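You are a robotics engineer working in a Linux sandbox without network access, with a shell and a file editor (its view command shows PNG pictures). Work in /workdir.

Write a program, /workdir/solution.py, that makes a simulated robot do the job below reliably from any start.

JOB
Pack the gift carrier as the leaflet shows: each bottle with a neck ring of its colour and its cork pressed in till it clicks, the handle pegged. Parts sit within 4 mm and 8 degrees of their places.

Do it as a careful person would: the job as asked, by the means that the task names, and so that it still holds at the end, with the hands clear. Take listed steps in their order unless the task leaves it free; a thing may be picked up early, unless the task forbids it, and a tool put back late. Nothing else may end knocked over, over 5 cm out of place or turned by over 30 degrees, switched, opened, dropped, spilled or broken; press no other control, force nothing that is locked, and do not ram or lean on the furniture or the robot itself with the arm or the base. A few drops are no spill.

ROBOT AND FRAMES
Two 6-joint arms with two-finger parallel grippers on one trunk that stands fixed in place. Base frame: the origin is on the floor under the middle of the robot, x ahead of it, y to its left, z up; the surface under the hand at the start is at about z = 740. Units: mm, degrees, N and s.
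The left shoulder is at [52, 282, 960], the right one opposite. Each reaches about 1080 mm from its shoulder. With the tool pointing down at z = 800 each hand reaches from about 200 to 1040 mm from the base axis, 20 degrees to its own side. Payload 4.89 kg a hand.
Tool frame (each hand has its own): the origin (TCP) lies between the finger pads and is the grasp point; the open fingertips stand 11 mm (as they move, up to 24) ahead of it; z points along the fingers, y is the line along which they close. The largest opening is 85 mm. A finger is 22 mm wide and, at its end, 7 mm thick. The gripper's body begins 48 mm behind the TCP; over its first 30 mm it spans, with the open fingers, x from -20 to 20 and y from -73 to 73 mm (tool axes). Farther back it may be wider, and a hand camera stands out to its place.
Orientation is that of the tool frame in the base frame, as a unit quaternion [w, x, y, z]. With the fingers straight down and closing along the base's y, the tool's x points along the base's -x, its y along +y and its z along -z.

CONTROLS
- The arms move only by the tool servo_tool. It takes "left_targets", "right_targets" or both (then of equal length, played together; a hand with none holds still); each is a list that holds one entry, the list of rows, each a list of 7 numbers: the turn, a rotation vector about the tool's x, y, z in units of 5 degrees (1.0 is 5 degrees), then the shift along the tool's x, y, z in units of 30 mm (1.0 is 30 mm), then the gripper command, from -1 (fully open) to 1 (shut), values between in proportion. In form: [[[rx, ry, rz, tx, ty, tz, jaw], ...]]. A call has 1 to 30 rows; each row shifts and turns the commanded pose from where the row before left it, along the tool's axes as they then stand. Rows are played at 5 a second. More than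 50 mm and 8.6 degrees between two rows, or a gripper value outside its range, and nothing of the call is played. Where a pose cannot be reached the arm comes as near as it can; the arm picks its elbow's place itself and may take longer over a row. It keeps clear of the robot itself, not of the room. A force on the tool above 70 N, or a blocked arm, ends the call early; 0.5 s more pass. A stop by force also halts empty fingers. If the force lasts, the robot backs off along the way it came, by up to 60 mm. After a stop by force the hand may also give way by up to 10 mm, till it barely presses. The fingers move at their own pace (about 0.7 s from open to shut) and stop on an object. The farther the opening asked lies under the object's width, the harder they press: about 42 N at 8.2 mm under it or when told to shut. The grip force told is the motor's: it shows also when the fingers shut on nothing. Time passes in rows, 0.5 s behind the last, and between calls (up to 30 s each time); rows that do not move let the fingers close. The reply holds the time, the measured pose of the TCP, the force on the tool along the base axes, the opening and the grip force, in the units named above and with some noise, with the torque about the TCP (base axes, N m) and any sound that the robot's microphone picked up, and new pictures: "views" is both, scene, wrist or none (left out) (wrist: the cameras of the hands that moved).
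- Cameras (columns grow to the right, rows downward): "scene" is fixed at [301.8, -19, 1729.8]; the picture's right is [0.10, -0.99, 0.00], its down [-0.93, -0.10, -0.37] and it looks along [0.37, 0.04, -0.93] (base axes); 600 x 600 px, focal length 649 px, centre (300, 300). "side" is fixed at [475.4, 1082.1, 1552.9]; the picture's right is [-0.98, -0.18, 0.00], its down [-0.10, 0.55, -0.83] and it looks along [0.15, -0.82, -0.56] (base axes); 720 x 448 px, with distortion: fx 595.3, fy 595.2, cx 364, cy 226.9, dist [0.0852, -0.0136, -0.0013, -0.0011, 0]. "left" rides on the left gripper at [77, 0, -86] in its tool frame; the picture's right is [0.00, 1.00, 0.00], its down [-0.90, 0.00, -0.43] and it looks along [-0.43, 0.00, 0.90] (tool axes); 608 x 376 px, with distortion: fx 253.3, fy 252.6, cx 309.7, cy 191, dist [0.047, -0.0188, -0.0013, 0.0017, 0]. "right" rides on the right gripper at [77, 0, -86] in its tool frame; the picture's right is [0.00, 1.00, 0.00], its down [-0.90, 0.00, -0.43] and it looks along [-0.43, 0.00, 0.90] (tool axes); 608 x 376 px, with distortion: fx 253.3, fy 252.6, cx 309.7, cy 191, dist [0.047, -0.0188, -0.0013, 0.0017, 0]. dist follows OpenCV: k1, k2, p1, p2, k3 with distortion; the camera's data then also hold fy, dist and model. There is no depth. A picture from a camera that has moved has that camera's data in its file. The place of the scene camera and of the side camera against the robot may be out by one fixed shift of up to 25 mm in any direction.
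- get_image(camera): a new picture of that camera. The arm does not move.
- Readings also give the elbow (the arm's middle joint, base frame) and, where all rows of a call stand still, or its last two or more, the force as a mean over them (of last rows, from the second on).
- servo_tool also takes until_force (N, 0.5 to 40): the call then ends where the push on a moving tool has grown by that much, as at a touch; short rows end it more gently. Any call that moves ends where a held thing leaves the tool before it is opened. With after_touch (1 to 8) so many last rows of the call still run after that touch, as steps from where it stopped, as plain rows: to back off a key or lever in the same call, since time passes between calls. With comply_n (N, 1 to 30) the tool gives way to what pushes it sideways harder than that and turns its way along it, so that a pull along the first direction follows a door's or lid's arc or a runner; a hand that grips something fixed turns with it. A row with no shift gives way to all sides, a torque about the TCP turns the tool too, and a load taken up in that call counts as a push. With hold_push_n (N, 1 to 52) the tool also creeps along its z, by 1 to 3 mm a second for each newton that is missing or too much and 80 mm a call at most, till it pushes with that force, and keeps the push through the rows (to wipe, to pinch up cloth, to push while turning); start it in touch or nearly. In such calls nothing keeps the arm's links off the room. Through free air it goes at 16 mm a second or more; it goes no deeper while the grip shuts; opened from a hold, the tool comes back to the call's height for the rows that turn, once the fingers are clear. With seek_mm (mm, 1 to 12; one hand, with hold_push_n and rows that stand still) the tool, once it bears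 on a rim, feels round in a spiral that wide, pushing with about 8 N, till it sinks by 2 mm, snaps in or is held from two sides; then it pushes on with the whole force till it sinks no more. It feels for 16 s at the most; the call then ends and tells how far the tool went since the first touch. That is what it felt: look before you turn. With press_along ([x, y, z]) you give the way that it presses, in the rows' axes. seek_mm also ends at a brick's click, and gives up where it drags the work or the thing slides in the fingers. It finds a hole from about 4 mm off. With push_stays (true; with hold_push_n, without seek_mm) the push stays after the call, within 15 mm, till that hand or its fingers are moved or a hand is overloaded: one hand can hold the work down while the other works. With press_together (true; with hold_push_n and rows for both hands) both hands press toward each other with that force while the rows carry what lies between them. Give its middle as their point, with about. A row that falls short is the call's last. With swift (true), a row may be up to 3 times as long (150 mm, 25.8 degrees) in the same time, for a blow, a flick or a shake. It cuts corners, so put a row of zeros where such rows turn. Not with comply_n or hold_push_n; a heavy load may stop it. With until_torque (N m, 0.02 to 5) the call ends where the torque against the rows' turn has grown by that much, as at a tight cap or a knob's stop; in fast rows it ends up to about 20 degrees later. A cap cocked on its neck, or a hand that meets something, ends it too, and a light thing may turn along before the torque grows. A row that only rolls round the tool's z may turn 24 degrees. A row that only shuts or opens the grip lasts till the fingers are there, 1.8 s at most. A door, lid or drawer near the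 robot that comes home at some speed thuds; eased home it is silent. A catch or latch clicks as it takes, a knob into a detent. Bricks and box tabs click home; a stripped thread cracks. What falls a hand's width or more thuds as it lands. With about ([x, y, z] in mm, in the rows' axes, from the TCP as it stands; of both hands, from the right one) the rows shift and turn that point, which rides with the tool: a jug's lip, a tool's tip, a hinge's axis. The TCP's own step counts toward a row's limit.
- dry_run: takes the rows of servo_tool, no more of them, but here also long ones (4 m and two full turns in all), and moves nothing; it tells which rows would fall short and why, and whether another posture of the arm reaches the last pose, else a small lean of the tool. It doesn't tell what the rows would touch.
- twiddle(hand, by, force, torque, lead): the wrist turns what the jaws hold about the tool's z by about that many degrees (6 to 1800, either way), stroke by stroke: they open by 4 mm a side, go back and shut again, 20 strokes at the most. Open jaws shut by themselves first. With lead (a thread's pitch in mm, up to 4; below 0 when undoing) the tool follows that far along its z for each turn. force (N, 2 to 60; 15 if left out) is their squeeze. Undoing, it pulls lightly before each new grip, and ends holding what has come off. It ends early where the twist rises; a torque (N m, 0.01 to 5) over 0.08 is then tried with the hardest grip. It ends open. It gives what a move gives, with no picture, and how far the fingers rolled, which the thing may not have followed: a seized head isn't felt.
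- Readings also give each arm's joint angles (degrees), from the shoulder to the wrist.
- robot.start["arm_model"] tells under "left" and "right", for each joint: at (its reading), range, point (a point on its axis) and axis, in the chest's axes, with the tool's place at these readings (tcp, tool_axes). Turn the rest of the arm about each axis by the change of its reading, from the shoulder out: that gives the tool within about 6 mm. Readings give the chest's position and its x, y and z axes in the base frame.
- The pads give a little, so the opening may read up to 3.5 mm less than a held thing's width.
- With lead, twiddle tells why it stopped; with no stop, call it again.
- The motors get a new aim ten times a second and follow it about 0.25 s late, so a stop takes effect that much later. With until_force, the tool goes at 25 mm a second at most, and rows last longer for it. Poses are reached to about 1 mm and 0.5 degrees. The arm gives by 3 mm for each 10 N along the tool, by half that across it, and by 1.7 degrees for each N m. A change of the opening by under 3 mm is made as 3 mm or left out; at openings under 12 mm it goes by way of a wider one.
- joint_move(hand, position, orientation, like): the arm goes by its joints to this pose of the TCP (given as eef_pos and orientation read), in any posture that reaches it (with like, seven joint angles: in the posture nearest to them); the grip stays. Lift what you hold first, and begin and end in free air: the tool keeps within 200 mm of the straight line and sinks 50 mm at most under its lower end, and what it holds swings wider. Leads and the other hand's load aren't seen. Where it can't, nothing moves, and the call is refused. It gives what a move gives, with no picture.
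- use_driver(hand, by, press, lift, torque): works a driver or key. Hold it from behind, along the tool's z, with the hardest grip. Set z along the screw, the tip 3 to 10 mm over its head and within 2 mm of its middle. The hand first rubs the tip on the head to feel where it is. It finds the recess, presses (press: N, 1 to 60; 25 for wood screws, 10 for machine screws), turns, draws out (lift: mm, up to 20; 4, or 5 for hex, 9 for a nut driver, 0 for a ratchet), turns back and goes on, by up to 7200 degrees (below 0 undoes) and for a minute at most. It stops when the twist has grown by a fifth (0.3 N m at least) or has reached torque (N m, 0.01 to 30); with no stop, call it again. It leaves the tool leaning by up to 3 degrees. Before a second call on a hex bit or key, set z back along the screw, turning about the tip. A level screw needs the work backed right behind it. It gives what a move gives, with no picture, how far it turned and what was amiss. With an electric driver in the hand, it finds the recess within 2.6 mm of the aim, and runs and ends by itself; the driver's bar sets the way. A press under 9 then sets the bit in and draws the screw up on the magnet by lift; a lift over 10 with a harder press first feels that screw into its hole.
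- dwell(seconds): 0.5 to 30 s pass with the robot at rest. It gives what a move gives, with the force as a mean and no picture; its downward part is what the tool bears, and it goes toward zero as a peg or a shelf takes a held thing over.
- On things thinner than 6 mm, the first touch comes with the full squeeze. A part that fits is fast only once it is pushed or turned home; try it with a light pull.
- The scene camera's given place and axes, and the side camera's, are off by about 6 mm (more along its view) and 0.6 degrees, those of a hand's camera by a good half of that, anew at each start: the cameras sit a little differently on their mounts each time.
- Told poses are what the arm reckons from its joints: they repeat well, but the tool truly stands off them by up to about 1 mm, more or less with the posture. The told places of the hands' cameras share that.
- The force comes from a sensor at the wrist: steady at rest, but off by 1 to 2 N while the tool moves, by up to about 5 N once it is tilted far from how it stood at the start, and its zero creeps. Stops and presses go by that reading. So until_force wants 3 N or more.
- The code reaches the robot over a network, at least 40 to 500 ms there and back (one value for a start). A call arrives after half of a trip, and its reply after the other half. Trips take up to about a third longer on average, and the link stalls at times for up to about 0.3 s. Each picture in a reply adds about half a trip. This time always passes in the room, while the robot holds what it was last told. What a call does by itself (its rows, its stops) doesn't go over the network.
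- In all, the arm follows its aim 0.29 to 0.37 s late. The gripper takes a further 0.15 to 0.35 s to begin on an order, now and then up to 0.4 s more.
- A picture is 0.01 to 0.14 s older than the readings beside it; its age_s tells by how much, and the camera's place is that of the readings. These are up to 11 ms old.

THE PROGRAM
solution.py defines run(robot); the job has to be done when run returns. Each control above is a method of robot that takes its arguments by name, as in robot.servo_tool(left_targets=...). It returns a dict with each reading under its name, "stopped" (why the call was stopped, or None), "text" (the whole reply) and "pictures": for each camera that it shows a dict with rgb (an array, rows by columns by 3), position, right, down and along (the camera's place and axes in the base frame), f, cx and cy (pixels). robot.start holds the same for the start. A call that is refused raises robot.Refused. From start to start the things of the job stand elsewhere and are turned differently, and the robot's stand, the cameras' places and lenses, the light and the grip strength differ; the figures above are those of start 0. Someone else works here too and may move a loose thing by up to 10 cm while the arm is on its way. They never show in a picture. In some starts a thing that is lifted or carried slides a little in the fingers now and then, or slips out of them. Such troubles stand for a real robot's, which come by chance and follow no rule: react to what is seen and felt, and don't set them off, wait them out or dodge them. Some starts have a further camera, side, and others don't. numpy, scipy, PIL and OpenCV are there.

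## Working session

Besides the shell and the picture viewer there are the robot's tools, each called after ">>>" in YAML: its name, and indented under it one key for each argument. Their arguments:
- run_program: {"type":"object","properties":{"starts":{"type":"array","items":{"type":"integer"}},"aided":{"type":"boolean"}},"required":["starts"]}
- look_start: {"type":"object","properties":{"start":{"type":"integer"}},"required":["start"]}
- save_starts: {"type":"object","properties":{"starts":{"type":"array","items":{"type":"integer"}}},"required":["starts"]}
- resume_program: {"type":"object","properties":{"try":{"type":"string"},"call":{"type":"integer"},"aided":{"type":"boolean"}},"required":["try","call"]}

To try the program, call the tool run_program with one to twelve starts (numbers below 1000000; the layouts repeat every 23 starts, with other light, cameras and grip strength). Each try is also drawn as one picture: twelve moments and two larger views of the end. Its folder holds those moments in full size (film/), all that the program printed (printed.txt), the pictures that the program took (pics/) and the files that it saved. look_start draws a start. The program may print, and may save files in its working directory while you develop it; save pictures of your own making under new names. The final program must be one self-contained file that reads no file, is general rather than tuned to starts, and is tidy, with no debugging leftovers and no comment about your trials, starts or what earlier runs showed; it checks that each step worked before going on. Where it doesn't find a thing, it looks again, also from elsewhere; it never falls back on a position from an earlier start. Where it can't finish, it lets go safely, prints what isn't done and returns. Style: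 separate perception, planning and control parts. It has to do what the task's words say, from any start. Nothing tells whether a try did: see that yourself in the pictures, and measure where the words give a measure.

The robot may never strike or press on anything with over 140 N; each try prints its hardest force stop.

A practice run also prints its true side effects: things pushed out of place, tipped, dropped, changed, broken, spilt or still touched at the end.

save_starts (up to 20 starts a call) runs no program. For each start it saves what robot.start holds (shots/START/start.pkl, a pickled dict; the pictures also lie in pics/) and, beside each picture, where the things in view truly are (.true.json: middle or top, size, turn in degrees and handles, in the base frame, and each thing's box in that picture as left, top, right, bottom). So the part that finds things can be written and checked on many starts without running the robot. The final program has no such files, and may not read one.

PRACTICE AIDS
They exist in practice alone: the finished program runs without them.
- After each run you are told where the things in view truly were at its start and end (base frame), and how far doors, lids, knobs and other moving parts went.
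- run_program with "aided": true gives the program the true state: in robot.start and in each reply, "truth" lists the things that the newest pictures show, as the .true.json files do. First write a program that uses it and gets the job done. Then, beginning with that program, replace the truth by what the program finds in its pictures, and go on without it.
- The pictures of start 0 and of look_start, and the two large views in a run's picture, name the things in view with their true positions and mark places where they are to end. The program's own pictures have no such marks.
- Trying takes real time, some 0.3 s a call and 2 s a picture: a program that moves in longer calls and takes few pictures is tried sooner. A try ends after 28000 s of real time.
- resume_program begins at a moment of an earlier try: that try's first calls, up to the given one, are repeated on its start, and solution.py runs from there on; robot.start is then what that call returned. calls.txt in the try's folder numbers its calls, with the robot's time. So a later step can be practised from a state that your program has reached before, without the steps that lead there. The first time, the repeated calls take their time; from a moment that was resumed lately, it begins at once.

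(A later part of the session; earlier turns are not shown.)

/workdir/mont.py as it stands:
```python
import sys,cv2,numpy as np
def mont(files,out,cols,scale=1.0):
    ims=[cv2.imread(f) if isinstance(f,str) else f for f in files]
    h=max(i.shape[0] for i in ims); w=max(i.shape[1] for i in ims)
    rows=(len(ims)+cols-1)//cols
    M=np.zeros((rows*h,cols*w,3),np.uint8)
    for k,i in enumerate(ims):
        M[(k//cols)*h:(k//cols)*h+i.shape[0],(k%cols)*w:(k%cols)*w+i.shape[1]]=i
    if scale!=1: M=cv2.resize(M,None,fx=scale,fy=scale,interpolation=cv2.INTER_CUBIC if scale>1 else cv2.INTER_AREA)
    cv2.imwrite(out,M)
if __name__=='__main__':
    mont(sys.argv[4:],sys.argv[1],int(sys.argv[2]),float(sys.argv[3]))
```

View /workdir/v/a.png

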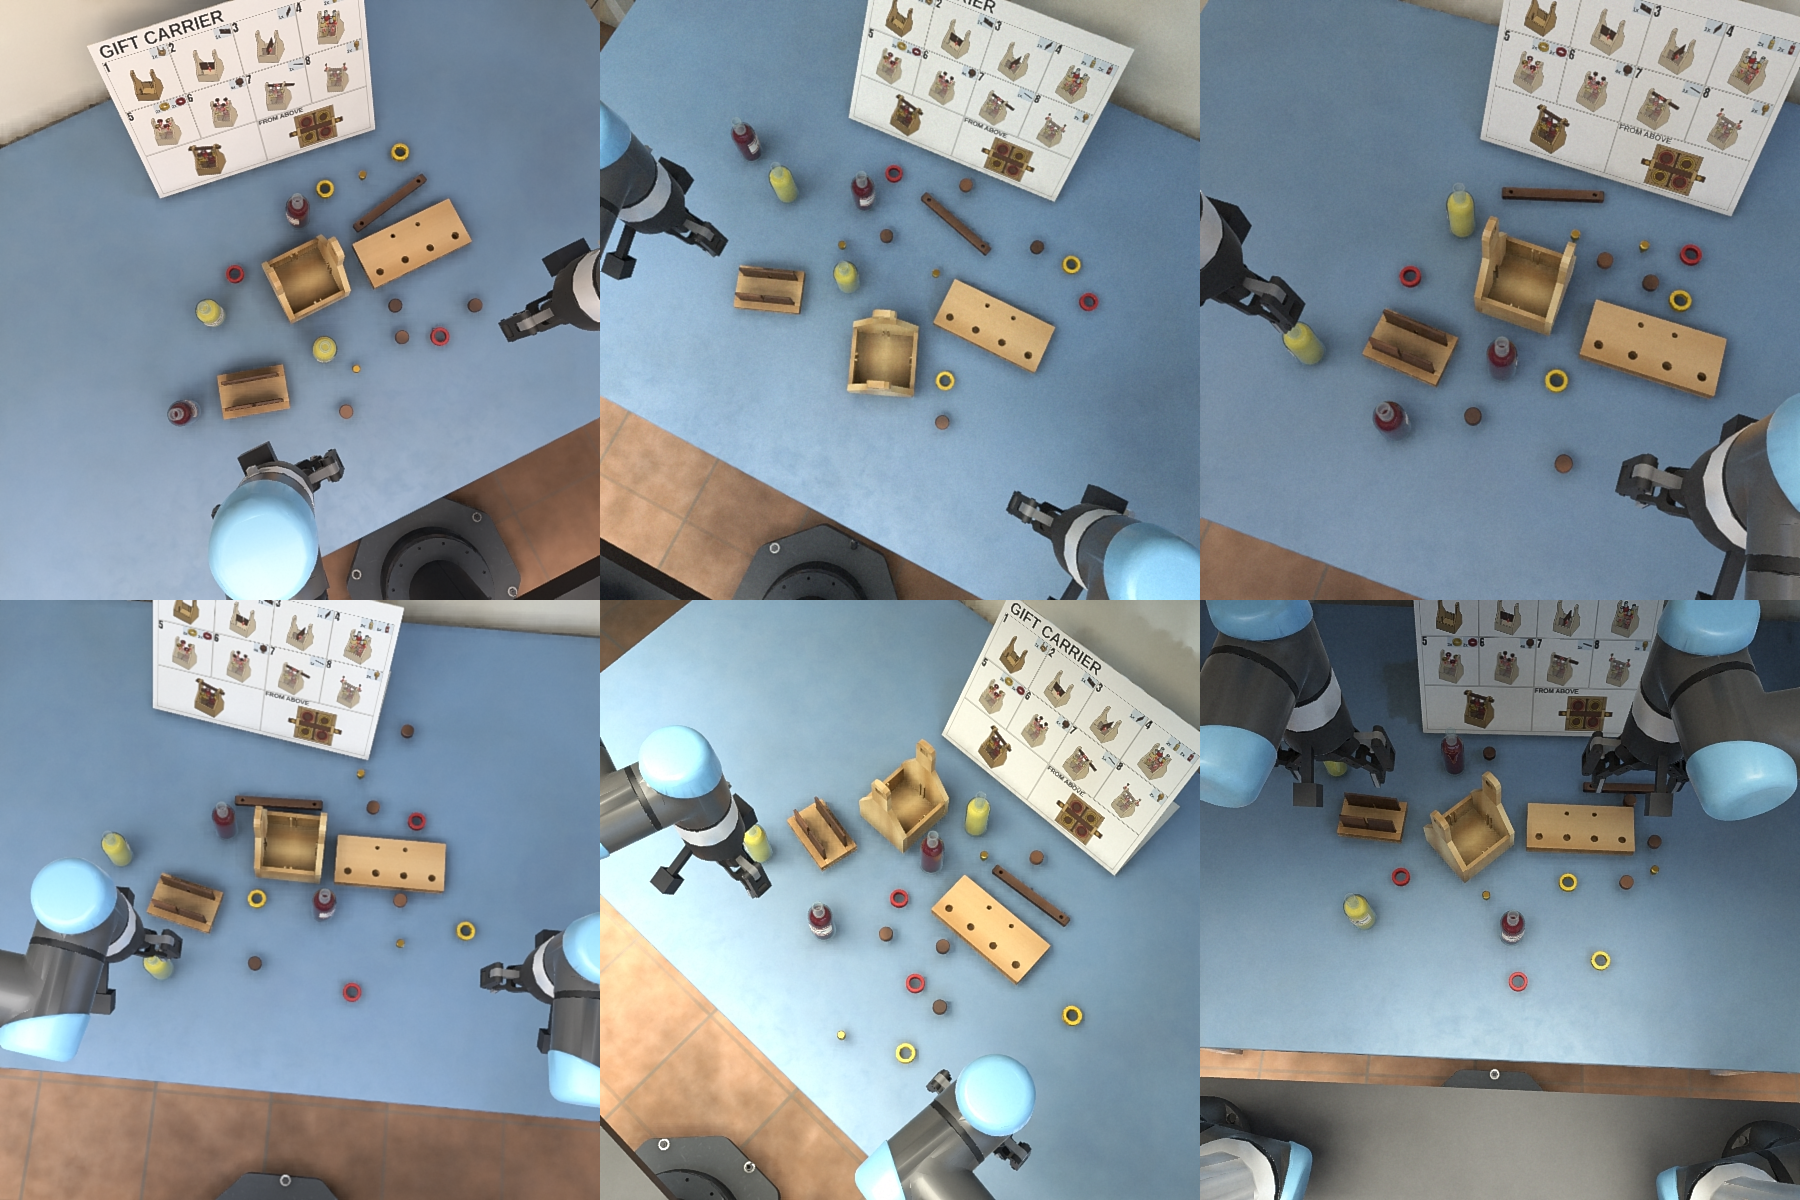

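View /workdir/v/b.png

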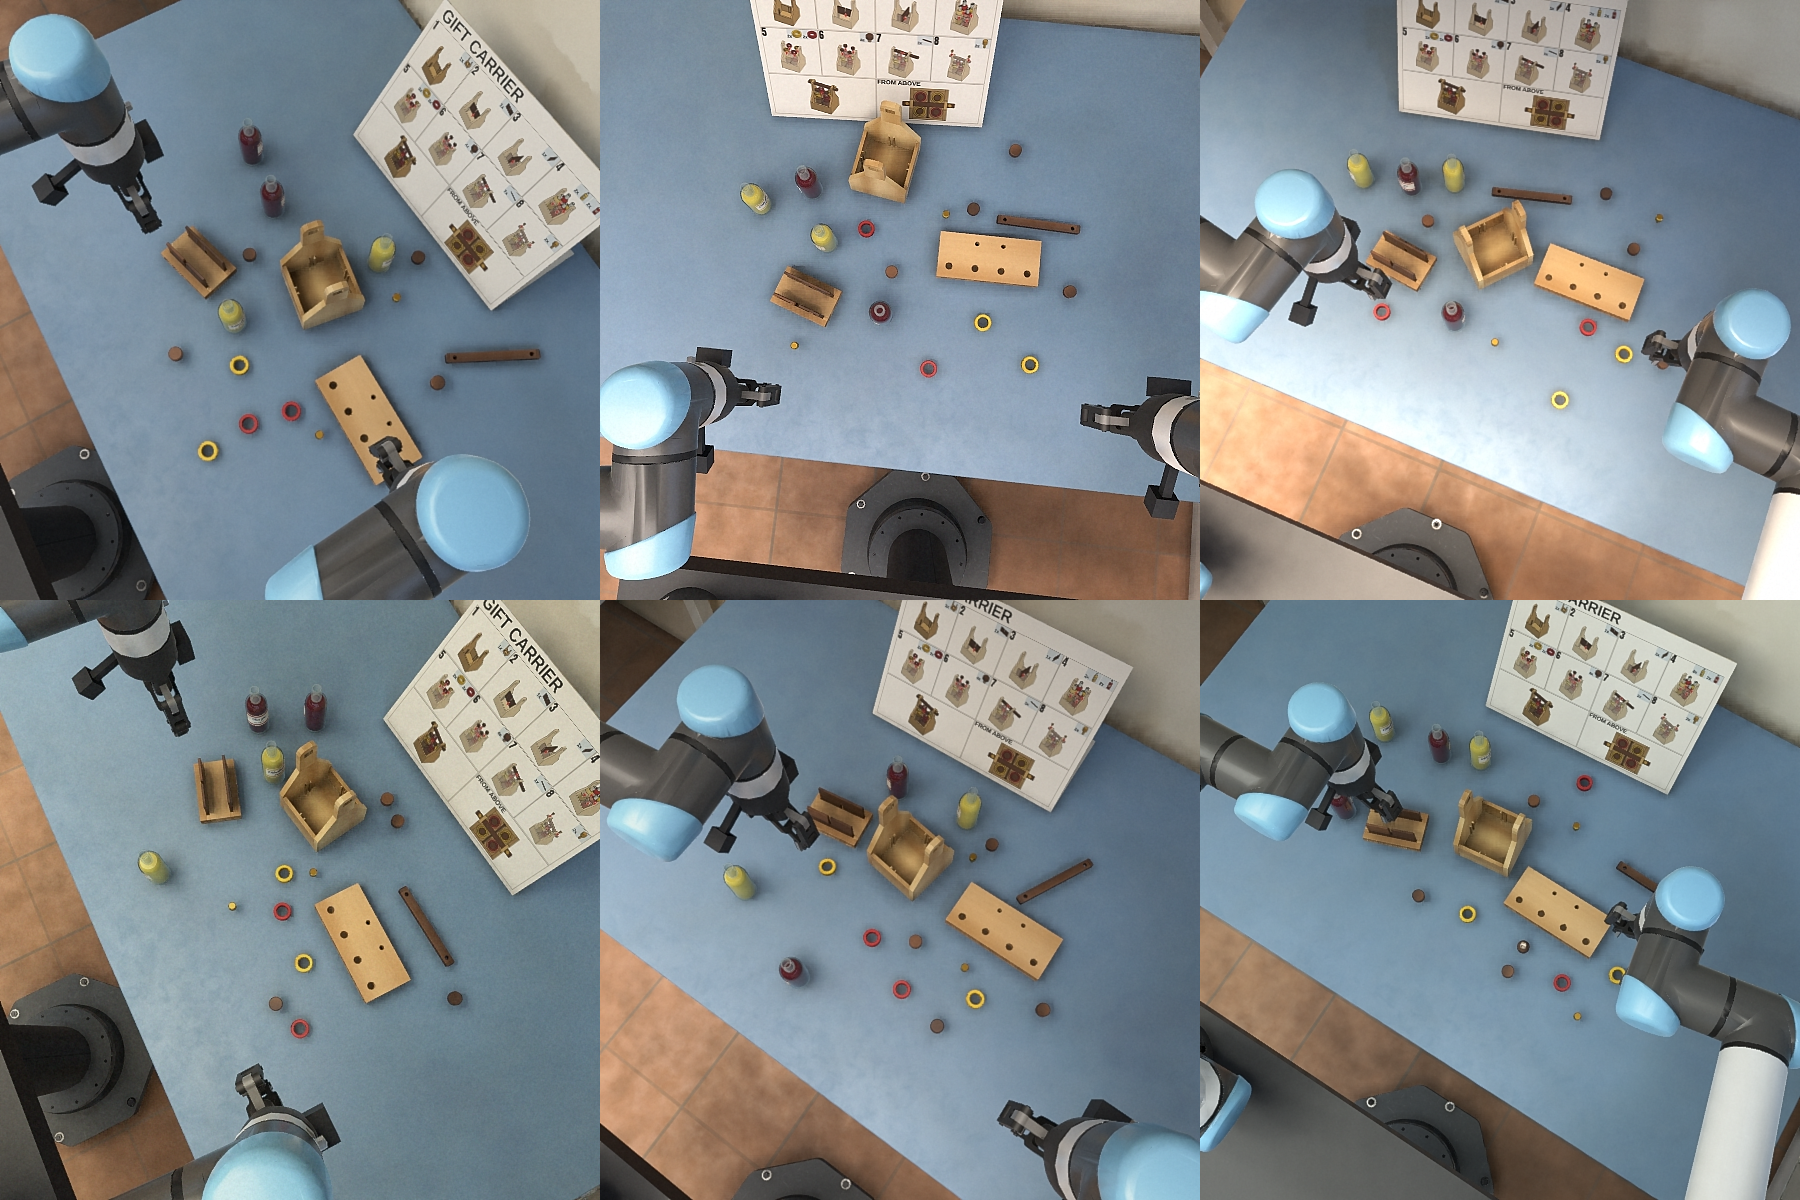

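View /workdir/v/c.png

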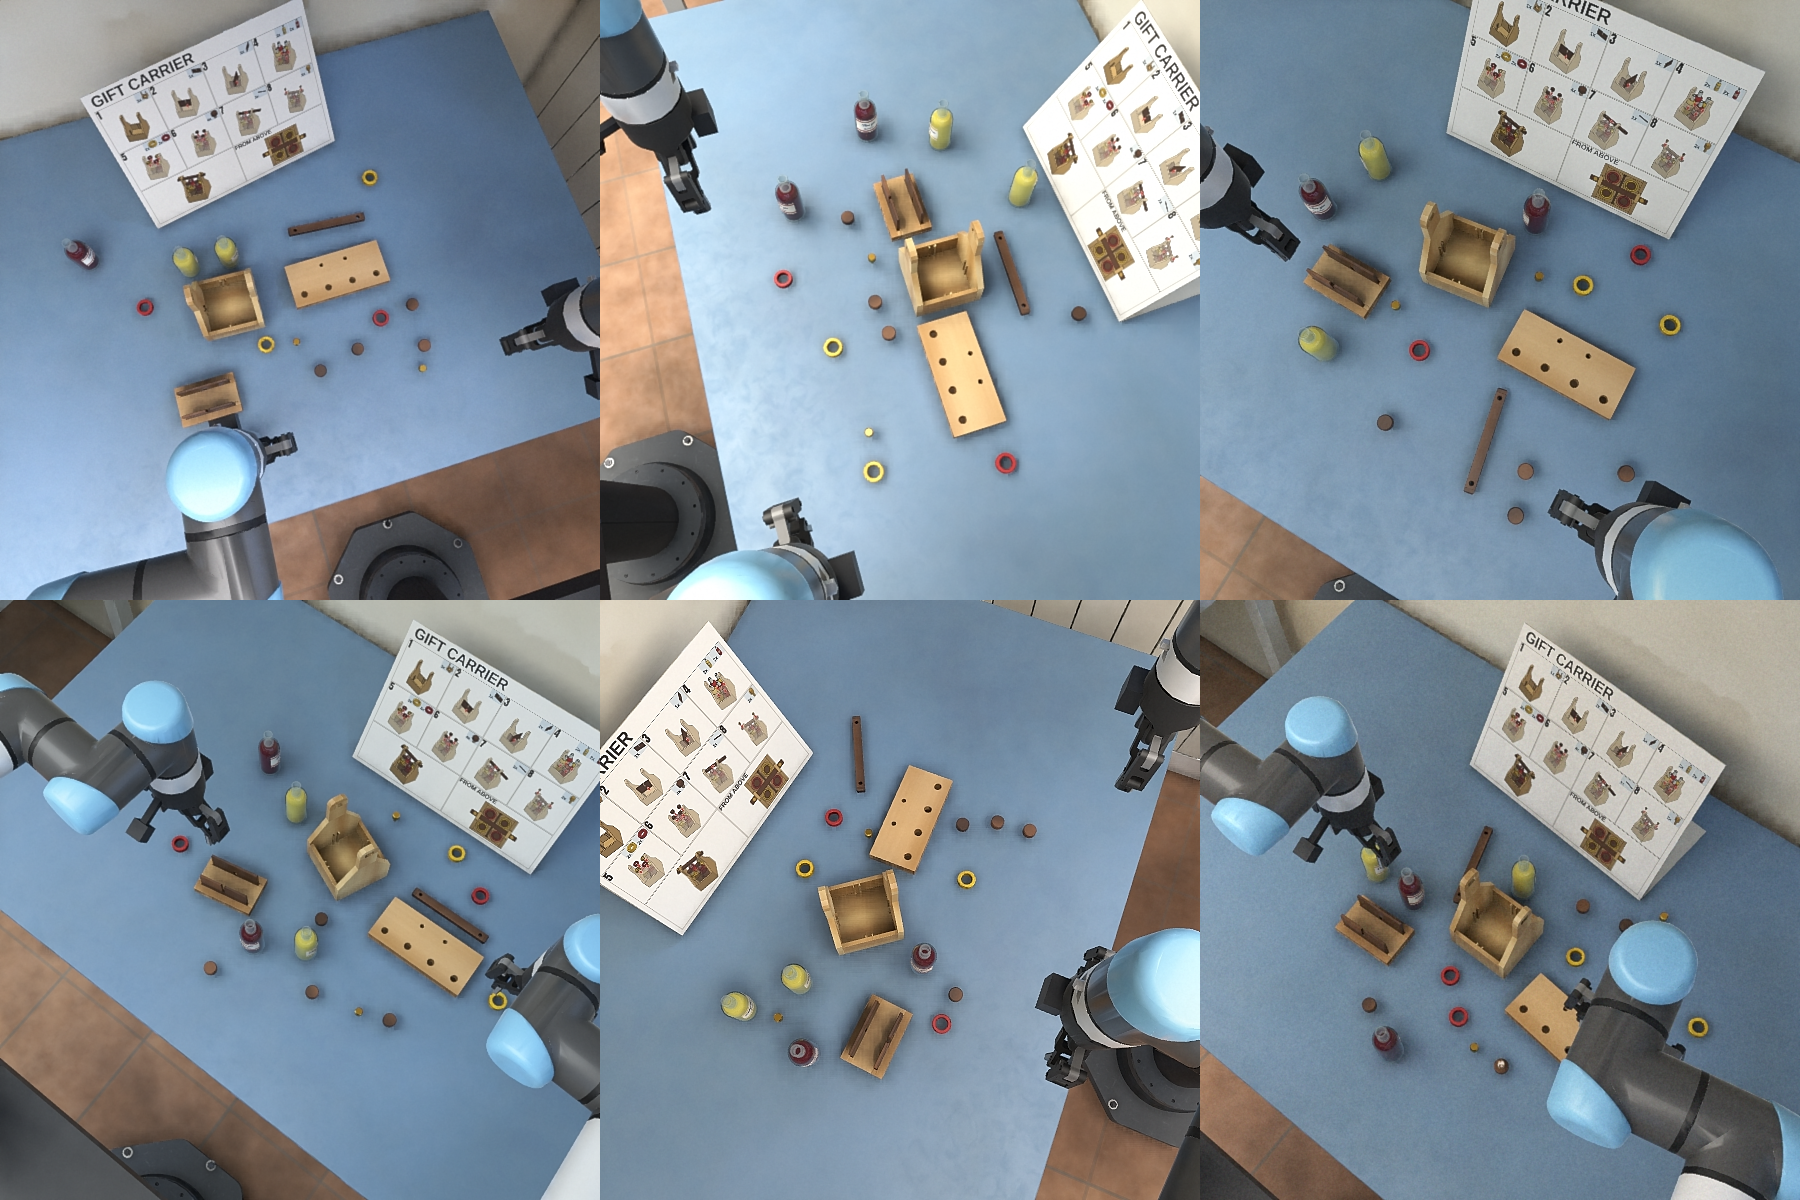

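```bash
cd /workdir; cat > tr.py <<'E'
import json,glob,sys,os
def truth(s):
    T=[]
    for f in glob.glob(f'shots/{s}/pics/*.true.json'):
        for t in json.load(open(f))['things']:
            if not any(u['name']==t['name'] and u.get('centre')==t.get('centre') for u in T): T.append(t)
    return T
if __name__=='__main__':
  for s in range(23):
    T=truth(s)
    if not T: print(s,'none'); continue
    from collections import Counter
    print(s,dict(Counter(t['name'].split()[-1] for t in T)))
    for t in T:
        if t['name'] in('bottle carrier','slotted divider','handle bar') or t['tilt']!=0 or set(t)-{'name','centre','size','yaw','tilt','foot_top_z','box'}: print('    ',{k:v for k,v in t.items() if k!='box'})
E
python3 tr.py | cut -c1-200 | head -120
```

```text
0 {'carrier': 1, 'divider': 2, 'bottle': 4, 'ring': 4, 'bar': 1, 'peg': 2, 'stopper': 2}
     {'name': 'bottle carrier', 'centre': [710.0, 109.0, 828.0], 'size': [116.0, 110.0, 176.0], 'yaw': -91.0, 'tilt': 0, 'foot_top_z': [740.0, 916.0]}
     {'name': 'slotted divider', 'centre': [567.0, 283.0, 772.0], 'size': [95.0, 5.0, 52.0], 'yaw': -88.0, 'tilt': 0, 'foot_top_z': [746.0, 798.0]}
     {'name': 'slotted divider', 'centre': [611.0, 285.0, 772.0], 'size': [95.0, 5.0, 52.0], 'yaw': -88.0, 'tilt': 180, 'foot_top_z': [746.0, 798.0]}
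     {'name': 'handle bar', 'centre': [793.0, 227.0, 746.0], 'size': [162.0, 16.0, 12.0], 'yaw': -163.0, 'tilt': 0, 'foot_top_z': [740.0, 752.0]}
1 none
2 {'carrier': 1, 'divider': 2, 'bottle': 4, 'ring': 4, 'bar': 1, 'peg': 2, 'stopper': 2}
     {'name': 'bottle carrier', 'centre': [851.0, 145.0, 828.0], 'size': [116.0, 110.0, 176.0], 'yaw': -83.0, 'tilt': 0, 'foot_top_z': [740.0, 916.0]}
     {'name': 'slotted divider', 'centre': [757.0, 354.0, 772.0], 'size': [95.0, 5.0, 52.0], 'yaw': -98.0, 'tilt': 0, 'foot_top_z': [746.0, 798.0]}
     {'name': 'slotted divider', 'centre': [801.0, 348.0, 772.0], 'size': [95.0, 5.0, 52.0], 'yaw': -98.0, 'tilt': 180, 'foot_top_z': [746.0, 798.0]}
     {'name': 'handle bar', 'centre': [935.0, -33.0, 746.0], 'size': [162.0, 16.0, 12.0], 'yaw': -99.0, 'tilt': 0, 'foot_top_z': [740.0, 752.0]}
3 {'carrier': 1, 'divider': 2, 'bottle': 4, 'ring': 4, 'bar': 1, 'peg': 2, 'stopper': 2}
     {'name': 'bottle carrier', 'centre': [821.0, 262.0, 828.0], 'size': [116.0, 110.0, 176.0], 'yaw': 79.0, 'tilt': 0, 'foot_top_z': [740.0, 916.0]}
     {'name': 'slotted divider', 'centre': [643.0, 371.0, 772.0], 'size': [95.0, 5.0, 52.0], 'yaw': -121.0, 'tilt': 0, 'foot_top_z': [746.0, 798.0]}
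     {'name': 'slotted divider', 'centre': [681.0, 348.0, 772.0], 'size': [95.0, 5.0, 52.0], 'yaw': -121.0, 'tilt': 180, 'foot_top_z': [746.0, 798.0]}
     {'name': 'handle bar', 'centre': [897.0, 93.0, 746.0], 'size': [162.0, 16.0, 12.0], 'yaw': 78.0, 'tilt': 0, 'foot_top_z': [740.0, 752.0]}
4 {'carrier': 1, 'divider': 2, 'bottle': 4, 'ring': 4, 'bar': 1, 'peg': 2, 'stopper': 2}
     {'name': 'bottle carrier', 'centre': [852.0, -33.0, 828.0], 'size': [116.0, 110.0, 176.0], 'yaw': 90.0, 'tilt': 0, 'foot_top_z': [740.0, 916.0]}
     {'name': 'slotted divider', 'centre': [751.0, 221.0, 772.0], 'size': [95.0, 5.0, 52.0], 'yaw': -86.0, 'tilt': 0, 'foot_top_z': [746.0, 798.0]}
     {'name': 'slotted divider', 'centre': [794.0, 223.0, 772.0], 'size': [95.0, 5.0, 52.0], 'yaw': -86.0, 'tilt': 180, 'foot_top_z': [746.0, 798.0]}
     {'name': 'handle bar', 'centre': [916.0, -209.0, 746.0], 'size': [162.0, 16.0, 12.0], 'yaw': -87.0, 'tilt': 0, 'foot_top_z': [740.0, 752.0]}
5 {'carrier': 1, 'divider': 2, 'bottle': 4, 'ring': 4, 'bar': 1, 'peg': 2, 'stopper': 2}
     {'name': 'bottle carrier', 'centre': [731.0, 66.0, 828.0], 'size': [116.0, 110.0, 176.0], 'yaw': 105.0, 'tilt': 0, 'foot_top_z': [740.0, 916.0]}
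     {'name': 'slotted divider', 'centre': [673.0, 215.0, 772.0], 'size': [95.0, 5.0, 52.0], 'yaw': -90.0, 'tilt': 0, 'foot_top_z': [746.0, 798.0]}
     {'name': 'slotted divider', 'centre': [717.0, 215.0, 772.0], 'size': [95.0, 5.0, 52.0], 'yaw': -90.0, 'tilt': 180, 'foot_top_z': [746.0, 798.0]}
     {'name': 'handle bar', 'centre': [998.0, -75.0, 746.0], 'size': [162.0, 16.0, 12.0], 'yaw': -94.0, 'tilt': 0, 'foot_top_z': [740.0, 752.0]}
6 {'carrier': 1, 'divider': 2, 'bottle': 4, 'ring': 4, 'bar': 1, 'peg': 2, 'stopper': 2}
     {'name': 'bottle carrier', 'centre': [795.0, 5.0, 828.0], 'size': [116.0, 110.0, 176.0], 'yaw': -89.0, 'tilt': 0, 'foot_top_z': [740.0, 916.0]}
     {'name': 'slotted divider', 'centre': [639.0, 178.0, 772.0], 'size': [95.0, 5.0, 52.0], 'yaw': -106.0, 'tilt': 0, 'foot_top_z': [746.0, 798.0]}
     {'name': 'slotted divider', 'centre': [681.0, 166.0, 772.0], 'size': [95.0, 5.0, 52.0], 'yaw': -106.0, 'tilt': 180, 'foot_top_z': [746.0, 798.0]}
     {'name': 'handle bar', 'centre': [861.0, -197.0, 746.0], 'size': [162.0, 16.0, 12.0], 'yaw': -79.0, 'tilt': 0, 'foot_top_z': [740.0, 752.0]}
7 {'carrier': 1, 'divider': 2, 'bottle': 4, 'ring': 4, 'bar': 1, 'peg': 2, 'stopper': 2}
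     {'name': 'bottle carrier', 'centre': [633.0, 99.0, 828.0], 'size': [116.0, 110.0, 176.0], 'yaw': 22.0, 'tilt': 0, 'foot_top_z': [740.0, 916.0]}
     {'name': 'slotted divider', 'centre': [635.0, 331.0, 772.0], 'size': [95.0, 5.0, 52.0], 'yaw': -69.0, 'tilt': 0, 'foot_top_z': [746.0, 798.0]}
     {'name': 'slotted divider', 'centre': [676.0, 346.0, 772.0], 'size': [95.0, 5.0, 52.0], 'yaw': -69.0, 'tilt': 180, 'foot_top_z': [746.0, 798.0]}
     {'name': 'handle bar', 'centre': [918.0, 96.0, 746.0], 'size': [162.0, 16.0, 12.0], 'yaw': 74.0, 'tilt': 0, 'foot_top_z': [740.0, 752.0]}
8 {'carrier': 1, 'divider': 2, 'bottle': 4, 'ring': 4, 'bar': 1, 'peg': 2, 'stopper': 2}
     {'name': 'bottle carrier', 'centre': [807.0, 7.0, 828.0], 'size': [116.0, 110.0, 176.0], 'yaw': -92.0, 'tilt': 0, 'foot_top_z': [740.0, 916.0]}
     {'name': 'slotted divider', 'centre': [646.0, 137.0, 772.0], 'size': [95.0, 5.0, 52.0], 'yaw': -95.0, 'tilt': 0, 'foot_top_z': [746.0, 798.0]}
     {'name': 'slotted divider', 'centre': [690.0, 134.0, 772.0], 'size': [95.0, 5.0, 52.0], 'yaw': -95.0, 'tilt': 180, 'foot_top_z': [746.0, 798.0]}
     {'name': 'handle bar', 'centre': [976.0, 14.0, 746.0], 'size': [162.0, 16.0, 12.0], 'yaw': -74.0, 'tilt': 0, 'foot_top_z': [740.0, 752.0]}
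9 {'carrier': 1, 'divider': 2, 'bottle': 4, 'ring': 4, 'bar': 1, 'peg': 2, 'stopper': 2}
     {'name': 'bottle carrier', 'centre': [836.0, 35.0, 828.0], 'size': [116.0, 110.0, 176.0], 'yaw': -91.0, 'tilt': 0, 'foot_top_z': [740.0, 916.0]}
     {'name': 'slotted divider', 'centre': [699.0, 217.0, 772.0], 'size': [95.0, 5.0, 52.0], 'yaw': -103.0, 'tilt': 0, 'foot_top_z': [746.0, 798.0]}
     {'name': 'slotted divider', 'centre': [742.0, 207.0, 772.0], 'size': [95.0, 5.0, 52.0], 'yaw': -103.0, 'tilt': 180, 'foot_top_z': [746.0, 798.0]}
     {'name': 'handle bar', 'centre': [926.0, 65.0, 746.0], 'size': [162.0, 16.0, 12.0], 'yaw': 92.0, 'tilt': 0, 'foot_top_z': [740.0, 752.0]}
10 {'carrier': 1, 'divider': 2, 'bottle': 4, 'ring': 4, 'bar': 1, 'peg': 2, 'stopper': 2}
     {'name': 'bottle carrier', 'centre': [892.0, 118.0, 828.0], 'size': [116.0, 110.0, 176.0], 'yaw': 178.0, 'tilt': 0, 'foot_top_z': [740.0, 916.0]}
     {'name': 'slotted divider', 'centre': [736.0, 201.0, 772.0], 'size': [95.0, 5.0, 52.0], 'yaw': -103.0, 'tilt': 0, 'foot_top_z': [746.0, 798.0]}
     {'name': 'slotted divider', 'centre': [779.0, 192.0, 772.0], 'size': [95.0, 5.0, 52.0], 'yaw': -103.0, 'tilt': 180, 'foot_top_z': [746.0, 798.0]}
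     {'name': 'handle bar', 'centre': [923.0, -156.0, 746.0], 'size': [162.0, 16.0, 12.0], 'yaw': -87.0, 'tilt': 0, 'foot_top_z': [740.0, 752.0]}
11 {'carrier': 1, 'divider': 2, 'bottle': 4, 'ring': 4, 'bar': 1, 'peg': 2, 'stopper': 2}
     {'name': 'bottle carrier', 'centre': [594.0, 55.0, 828.0], 'size': [116.0, 110.0, 176.0], 'yaw': -47.0, 'tilt': 0, 'foot_top_z': [740.0, 916.0]}
     {'name': 'slotted divider', 'centre': [607.0, 237.0, 772.0], 'size': [95.0, 5.0, 52.0], 'yaw': -95.0, 'tilt': 0, 'foot_top_z': [746.0, 798.0]}
     {'name': 'slotted divider', 'centre': [651.0, 234.0, 772.0], 'size': [95.0, 5.0, 52.0], 'yaw': -95.0, 'tilt': 180, 'foot_top_z': [746.0, 798.0]}
     {'name': 'handle bar', 'centre': [715.0, -232.0, 746.0], 'size': [162.0, 16.0, 12.0], 'yaw': 91.0, 'tilt': 0, 'foot_top_z': [740.0, 752.0]}
12 {'carrier': 1, 'divider': 2, 'bottle': 4, 'ring': 4, 'bar': 1, 'peg': 2, 'stopper': 2}
     {'name': 'bottle carrier', 'centre': [774.0, 89.0, 828.0], 'size': [116.0, 110.0, 176.0], 'yaw': -100.0, 'tilt': 0, 'foot_top_z': [740.0, 916.0]}
     {'name': 'slotted divider', 'centre': [588.0, 235.0, 772.0], 'size': [95.0, 5.0, 52.0], 'yaw': -75.0, 'tilt': 0, 'foot_top_z': [746.0, 798.0]}
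     {'name': 'slotted divider', 'centre': [630.0, 246.0, 772.0], 'size': [95.0, 5.0, 52.0], 'yaw': -75.0, 'tilt': 180, 'foot_top_z': [746.0, 798.0]}
     {'name': 'handle bar', 'centre': [967.0, -162.0, 746.0], 'size': [162.0, 16.0, 12.0], 'yaw': -27.0, 'tilt': 0, 'foot_top_z': [740.0, 752.0]}
13 none
14 none
15 none
16 {'carrier': 1, 'divider': 2, 'bottle': 4, 'ring': 4, 'bar': 1, 'peg': 2, 'stopper': 2}
     {'name': 'bottle carrier', 'centre': [844.0, 222.0, 828.0], 'size': [116.0, 110.0, 176.0], 'yaw': -99.0, 'tilt': 0, 'foot_top_z': [740.0, 916.0]}
     {'name': 'slotted divider', 'centre': [815.0, 385.0, 772.0], 'size': [95.0, 5.0, 52.0], 'yaw': -83.0, 'tilt': 0, 'foot_top_z': [746.0, 798.0]}
     {'name': 'slotted divider', 'centre': [858.0, 391.0, 772.0], 'size': [95.0, 5.0, 52.0], 'yaw': -83.0, 'tilt': 180, 'foot_top_z': [746.0, 798.0]}
     {'name': 'handle bar', 'centre': [964.0, -25.0, 746.0], 'size': [162.0, 16.0, 12.0], 'yaw': 153.0, 'tilt': 0, 'foot_top_z': [740.0, 752.0]}
17 none
18 none
19 none
20 none
21 {'carrier': 1, 'divider': 2, 'bottle': 4, 'ring': 4, 'bar': 1, 'peg': 2, 'stopper': 2}
     {'name': 'bottle carrier', 'centre': [826.0, 67.0, 828.0], 'size': [116.0, 110.0, 176.0], 'yaw': -115.0, 'tilt': 0, 'foot_top_z': [740.0, 916.0]}
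     {'name': 'slotted divider', 'centre': [634.0, 209.0, 772.0], 'size': [95.0, 5.0, 52.0], 'yaw': -79.0, 'tilt': 0, 'foot_top_z': [746.0, 798.0]}
     {'name': 'slotted divider', 'centre': [677.0, 217.0, 772.0], 'size': [95.0, 5.0, 52.0], 'yaw': -79.0, 'tilt': 180, 'foot_top_z': [746.0, 798.0]}
     {'name': 'handle bar', 'centre': [855.0, -149.0, 746.0], 'size': [162.0, 16.0, 12.0], 'yaw': 90.0, 'tilt': 0, 'foot_top_z': [740.0, 752.0]}
22 {'carrier': 1, 'divider': 2, 'bottle': 4, 'ring': 4, 'bar': 1, 'peg': 2, 'stopper': 2}
     {'name': 'bottle carrier', 'centre': [834.0, 109.0, 828.0], 'size': [116.0, 110.0, 176.0], 'yaw': 37.0, 'tilt': 0, 'foot_top_z': [740.0, 916.0]}
     {'name': 'slotted divider', 'centre': [712.0, 293.0, 772.0], 'size': [95.0, 5.0, 52.0], 'yaw': -94.0, 'tilt': 0, 'foot_top_z': [746.0, 798.0]}
     {'name': 'slotted divider', 'centre': [756.0, 289.0, 772.0], 'size': [95.0, 5.0, 52.0], 'yaw': -94.0, 'tilt': 180, 'foot_top_z': [746.0, 798.0]}
     {'name': 'handle bar', 'centre': [971.0, -187.0, 746.0], 'size': [162.0, 16.0, 12.0], 'yaw': -64.0, 'tilt': 0, 'foot_top_z': [740.0, 752.0]}
```

```bash
cd /workdir; mkdir -p dev; cat > dev/base.py <<'E'
import numpy as np, cv2, time, pickle
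from scipy.spatial.transform import Rotation as Rot

def quat2R(q):
    return Rot.from_quat([q[1],q[2],q[3],q[0]]).as_matrix()
def R2quat(R):
    x,y,z,w=Rot.from_matrix(R).as_quat(); return [w,x,y,z]
def Rz(d): return Rot.from_euler('z',d,degrees=True).as_matrix()
def Ry(d): return Rot.from_euler('y',d,degrees=True).as_matrix()
def Rx(d): return Rot.from_euler('x',d,degrees=True).as_matrix()
DOWN=np.diag([-1.,1.,-1.])
def down(yaw=0,tilt=0): return Rz(yaw)@DOWN@Ry(tilt)
class Bot:
    def __init__(s,robot):
        s.r=robot; s.st=dict(robot.start); s.jaw={h:1-2*min(s.st[h+'_gripper_width'],85)/85 for h in('left','right')}; s.n=0; s.log=[]
    def pose(s,h): return np.array(s.st[h+'_eef_pos']),quat2R(s.st[h+'_orientation'])
    def rows(s,p0,R0,p1,R1,jaw,step=45,rstep=8):
        rv=Rot.from_matrix(R0.T@R1).as_rotvec()
        n=int(max(1,np.ceil(np.linalg.norm(p1-p0)/step),np.ceil(np.degrees(np.linalg.norm(rv))/rstep)))
        out=[];R=R0
        for i in range(n):
            d=R.T@(p1-p0)/n
            out.append([*map(float,np.degrees(rv/n)/5),*map(float,d/30),float(jaw)])
            R=R@Rot.from_rotvec(rv/n).as_matrix()
        return out
    def play(s,h,rows,**k):
        k.setdefault('views','none')
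        for i in range(0,len(rows),30):
            o=s.r.servo_tool(**{h+'_targets':[rows[i:i+30]]},**k); s.st.update(o)
            if o['stopped']: print('STOP',o['stopped']); break
        return o
    def go(s,h,p,R=None,w=None,step=45,rstep=8,still=0,**k):
        p0,R0=s.pose(h)
        if R is None:R=R0
        if w is not None: s.jaw[h]=1-2*w/85
        o=s.play(h,s.rows(p0,R0,np.array(p,float),R,s.jaw[h],step,rstep)+[[0]*6+[s.jaw[h]]]*still,**k)
        return o
    def grip(s,h,w,n=1):
        s.jaw[h]=1-2*w/85
        return s.play(h,[[0]*6+[s.jaw[h]]]*n)
    def show(s,h,tag=''):
        st=s.st; print(tag,'t',st['time_s'],h,st[h+'_eef_pos'],st[h+'_orientation'],'F',st[h+'_ft_force'],'T',st[h+'_ft_torque'],'w',st[h+'_gripper_width'],st[h+'_finger_force'])
    def snap(s,cam,tag=''):
        o=s.r.get_image(camera=cam); s.st.update(o)
        p=o['pictures'][cam]
        s.log.append(dict(tag=tag,cam=cam,pic=p,st={k:v for k,v in o.items() if k not in('pictures',)}))
        return p
    def save(s): pickle.dump(s.log,open('log.pkl','wb'))
    def campose(s,h,target,dist,az,el):
        """TCP pose that puts the hand camera at dist from target; az = heading of the view, el = degrees below level"""
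        a=np.array([np.cos(np.radians(az))*np.cos(np.radians(el)),np.sin(np.radians(az))*np.cos(np.radians(el)),-np.sin(np.radians(el))])
        R=Rz(az)@DOWN@Ry(0)
        R=Rz(az)@Ry(el-64.5)@DOWN
        c=np.array(target)-dist*a
        return c-R@np.array([77,0,-86.]),R
E
cat > dev/e1.py <<'E'
def run(robot):
    b=Bot(robot)
    print([a for a in dir(robot) if not a.startswith('_')])
    h='left'
    def view(t,d,az,el,tag):
        p,R=b.campose(h,t,d,az,el)
        o=b.go(h,p,R,still=1); b.show(h,tag); print('  err',np.round(b.pose(h)[0]-p,1))
        b.snap(h,tag); return o
    o=view([1010,150,860],330,0,45,'leaf')
    print(o['text'])
    view([980,60,800],230,0,55,'leaf2')
    view([1030,200,870],220,0,45,'leaf3')
    view([1030,80,870],220,0,45,'leaf4')
    view([710,109,780],330,0,90,'carrier top')
    view([710,109,780],300,0,65,'carrier')
    view([710,109,820],260,-90,45,'carrier side')
    view([710,109,820],260,-45,50,'carrier diag')
    view([590,284,770],200,0,55,'div')
    view([590,284,770],240,-60,65,'div')
    view([674,300,800],230,0,55,'bottles')
    view([530,0,750],170,0,64,'small')
    print(b.st['text'])
    b.save()
E
cat dev/base.py dev/e1.py > solution.py
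```

```text
(no output)
```

>>> run_program:
  starts: [0]
  aided: true

```text
start 0: the program ran to its end; ended at 29 s after 24 calls; force stops 0; side effects: none; picture: runs/003_start0/film.png
truly, at the start (base frame, mm): bottle carrier middle [710.0, 109.0, 828.0], turned -91.0 degrees; slotted divider middle [567.0, 283.0, 772.0], turned -88.0 degrees; slotted divider middle [611.0, 285.0, 772.0], turned -88.0 degrees; small sloe gin bottle middle [444.0, 125.0, 800.0], turned 120.0 degrees; neck ring middle [554.0, 72.0, 746.0], turned 163.0 degrees; small sloe gin bottle middle [674.0, 267.0, 800.0], turned 6.0 degrees; neck ring middle [602.0, 127.0, 746.0], turned -97.0 degrees; small elderflower bottle middle [679.0, 355.0, 800.0], turned 24.0 degrees; neck ring middle [758.0, -23.0, 746.0], turned -81.0 degrees; small elderflower bottle middle [809.0, 126.0, 800.0], turned 90.0 degrees; neck ring middle [778.0, -256.0, 746.0], turned -109.0 degrees; handle bar middle [793.0, 227.0, 746.0], turned -163.0 degrees; brass peg middle [905.0, -105.0, 754.0], turned -73.0 degrees; brass peg middle [527.0, 16.0, 754.0], turned -99.0 degrees; cork stopper middle [838.0, 18.0, 753.0], turned -101.0 degrees; cork stopper middle [479.0, 200.0, 753.0], turned -5.0 degrees
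truly, at the end (base frame, mm): bottle carrier middle [710.0, 109.0, 828.0], turned -91.0 degrees; slotted divider middle [567.0, 283.0, 772.0], turned -88.0 degrees; slotted divider middle [611.0, 285.0, 772.0], turned -88.0 degrees; small sloe gin bottle middle [444.0, 125.0, 800.0], turned 120.0 degrees; neck ring middle [554.0, 72.0, 746.0], turned 163.0 degrees; small sloe gin bottle middle [674.0, 267.0, 800.0], turned 6.0 degrees; neck ring middle [602.0, 127.0, 746.0], turned -97.0 degrees; small elderflower bottle middle [679.0, 355.0, 800.0], turned 24.0 degrees; neck ring middle [758.0, -23.0, 746.0], turned -81.0 degrees; small elderflower bottle middle [809.0, 126.0, 800.0], turned 90.0 degrees; neck ring middle [778.0, -256.0, 746.0], turned -109.0 degrees; handle bar middle [793.0, 227.0, 746.0], turned -163.0 degrees; brass peg middle [905.0, -105.0, 754.0], turned -73.0 degrees; brass peg middle [527.0, 16.0, 754.0], turned -99.0 degrees; cork stopper middle [838.0, 18.0, 753.0], turned -101.0 degrees; cork stopper middle [479.0, 200.0, 753.0], turned -5.0 degrees
.6, 1037.5] [0.168, -0.002, 0.986, -0.001] F [-0.1, 0.6, -0.4] T [-0.07, -0.02, -0.01] w 85.3 0.1
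  err [ 0.1 -0.4 -0.5]
time_s: 2.1
left_eef_pos: [878.0, 149.6, 1037.5]
left_orientation: [0.168, -0.002, 0.986, -0.001]
left_ft_force: [-0.1, 0.6, -0.4]
left_ft_torque: [-0.07, -0.02, -0.01]
left_gripper_width: 85.3
left_finger_force: 0.1
left_joint angles: [10.3, 42.9, 0.0, 52.6, 114.6, 93.3, 9.9]
left_elbow: [344.0, 361.0, 1270.9]
right_eef_pos: [547.2, -259.4, 1081.0]
right_orientation: [0.0, 0.0, 1.0, 0.0]
right_ft_force: [0.1, 0.1, 0.1]
right_ft_torque: [-0.02, 0.02, -0.01]
right_gripper_width: 85.3
right_finger_force: 0.1
right_joint angles: [3.1, 1.1, 0.0, 98.0, 99.1, 90.0, 3.1]
right_elbow: [67.9, -413.0, 1385.0]
left joints allow a turn about the tool's z of: [180.0, -160.0]
chest position: [0.1, 0.1, 960.1]
chest axes: [[1.0, -0.0001, 0.0], [0.0001, 1.0, -0.0001], [0.0, 0.0001, 1.0]]
leaf2 t 4.0 left [934.6, 64.8, 920.6] [0.091, 0.002, 0.996, 0.001] F [0.1, 0.7, -0.5] T [-0.12, 0.0, 0.0] w 85.3 0.1
  err [-3.6  4.8  4.3]
leaf3 t 5.8 left [976.5, 200.0, 970.0] [0.168, 0.001, 0.986, -0.002] F [-0.3, 0.5, -0.4] T [-0.07, -0.06, 0.0] w 85.3 0.1
  err [ 0.8  0.  -0.2]
leaf4 t 8.0 left [973.8, 90.6, 969.2] [0.172, 0.001, 0.985, -0.001] F [0.0, 0.6, -0.3] T [-0.08, 0.0, -0.02] w 85.3 0.1
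  err [-1.9 10.6 -1. ]
carrier top t 11.0 left [742.7, 107.6, 1000.3] [-0.221, -0.003, 0.975, 0.0] F [1.4, -1.0, 0.7] T [0.13, 0.13, -0.07] w 85.3 0.0
  err [ 0.2 -1.4  1.1]
carrier t 12.8 left [659.1, 109.2, 964.6] [-0.005, 0.0, 1.0, -0.001] F [0.4, 0.1, -0.2] T [0.0, 0.06, -0.01] w 85.3 0.0
  err [-0.4  0.2 -0.6]
carrier side t 16.2 left [710.5, 191.6, 948.9] [0.123, 0.696, 0.697, -0.119] F [0.5, 0.1, 0.8] T [0.04, 0.05, 0.01] w 85.3 0.0
  err [0.5 0.  0.4]
carrier diag t 18.3 left [659.7, 159.8, 955.4] [0.114, 0.382, 0.916, -0.048] F [0.6, 0.6, -0.4] T [-0.07, 0.08, -0.01] w 85.3 0.1
  err [-0.1  0.6  0.2]
div t 20.5 left [565.1, 284.0, 862.0] [0.081, -0.001, 0.997, 0.0] F [0.5, -0.1, 0.2] T [0.01, 0.06, 0.01] w 85.3 0.0
  err [-0.3  0.   0.3]
div t 23.1 left [577.2, 305.4, 900.3] [-0.002, 0.501, 0.865, 0.005] F [0.4, -0.1, -0.1] T [0.0, 0.05, -0.01] w 85.3 0.1
  err [-0.2 -0.4 -0.5]
bottles t 25.7 left [632.0, 299.8, 916.8] [0.083, -0.002, 0.997, -0.001] F [-0.2, 0.0, 0.1] T [-0.01, -0.03, 0.0] w 85.3 0.0
  err [-0.2 -0.2  0.5]
small t 28.4 left [532.4, 0.5, 817.3] [0.004, 0.0, 1.0, 0.003] F [0.8, 0.5, 0.0] T [-0.08, 0.11, 0.01] w 85.3 0.1
  err [-0.8  0.5 -0.2]
taken
```

```bash
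cd /workdir; ls runs/003_start0 runs/003_start0/pics | head -70; head -3 runs/003_start0/printed.txt | cut -c1-400; cat runs/003_start0/calls.txt | cut -c1-200 | head -8; python3 mont.py v/a.png 2 1.6 $(ls runs/003_start0/pics/*left.png | sed -n 2,5p)
```

```text
runs/003_start0:
calls.txt
film
film.png
log.pkl
pics
printed.txt
solution.py

runs/003_start0/pics:
000_left.json
000_left.png
000_right.json
000_right.png
000_scene.json
000_scene.png
000_side.json
000_side.png
002_left.json
002_left.png
004_left.json
004_left.png
007_left.json
007_left.png
009_left.json
009_left.png
012_left.json
012_left.png
014_left.json
014_left.png
017_left.json
017_left.png
019_left.json
019_left.png
021_left.json
021_left.png
024_left.json
024_left.png
026_left.json
026_left.png
029_left.json
029_left.png
['Refused', 'start']
leaf t 2.1 left [878.0, 149.6, 1037.5] [0.168, -0.002, 0.986, -0.001] F [-0.1, 0.6, -0.4] T [-0.07, -0.02, -0.01] w 85.3 0.1
  err [ 0.1 -0.4 -0.5]
1 2.1 s servo_tool
2 2.1 s get_image
3 4.0 s servo_tool
4 4.1 s get_image
5 5.8 s servo_tool
6 5.9 s get_image
7 8.0 s servo_tool
8 8.1 s get_image
```

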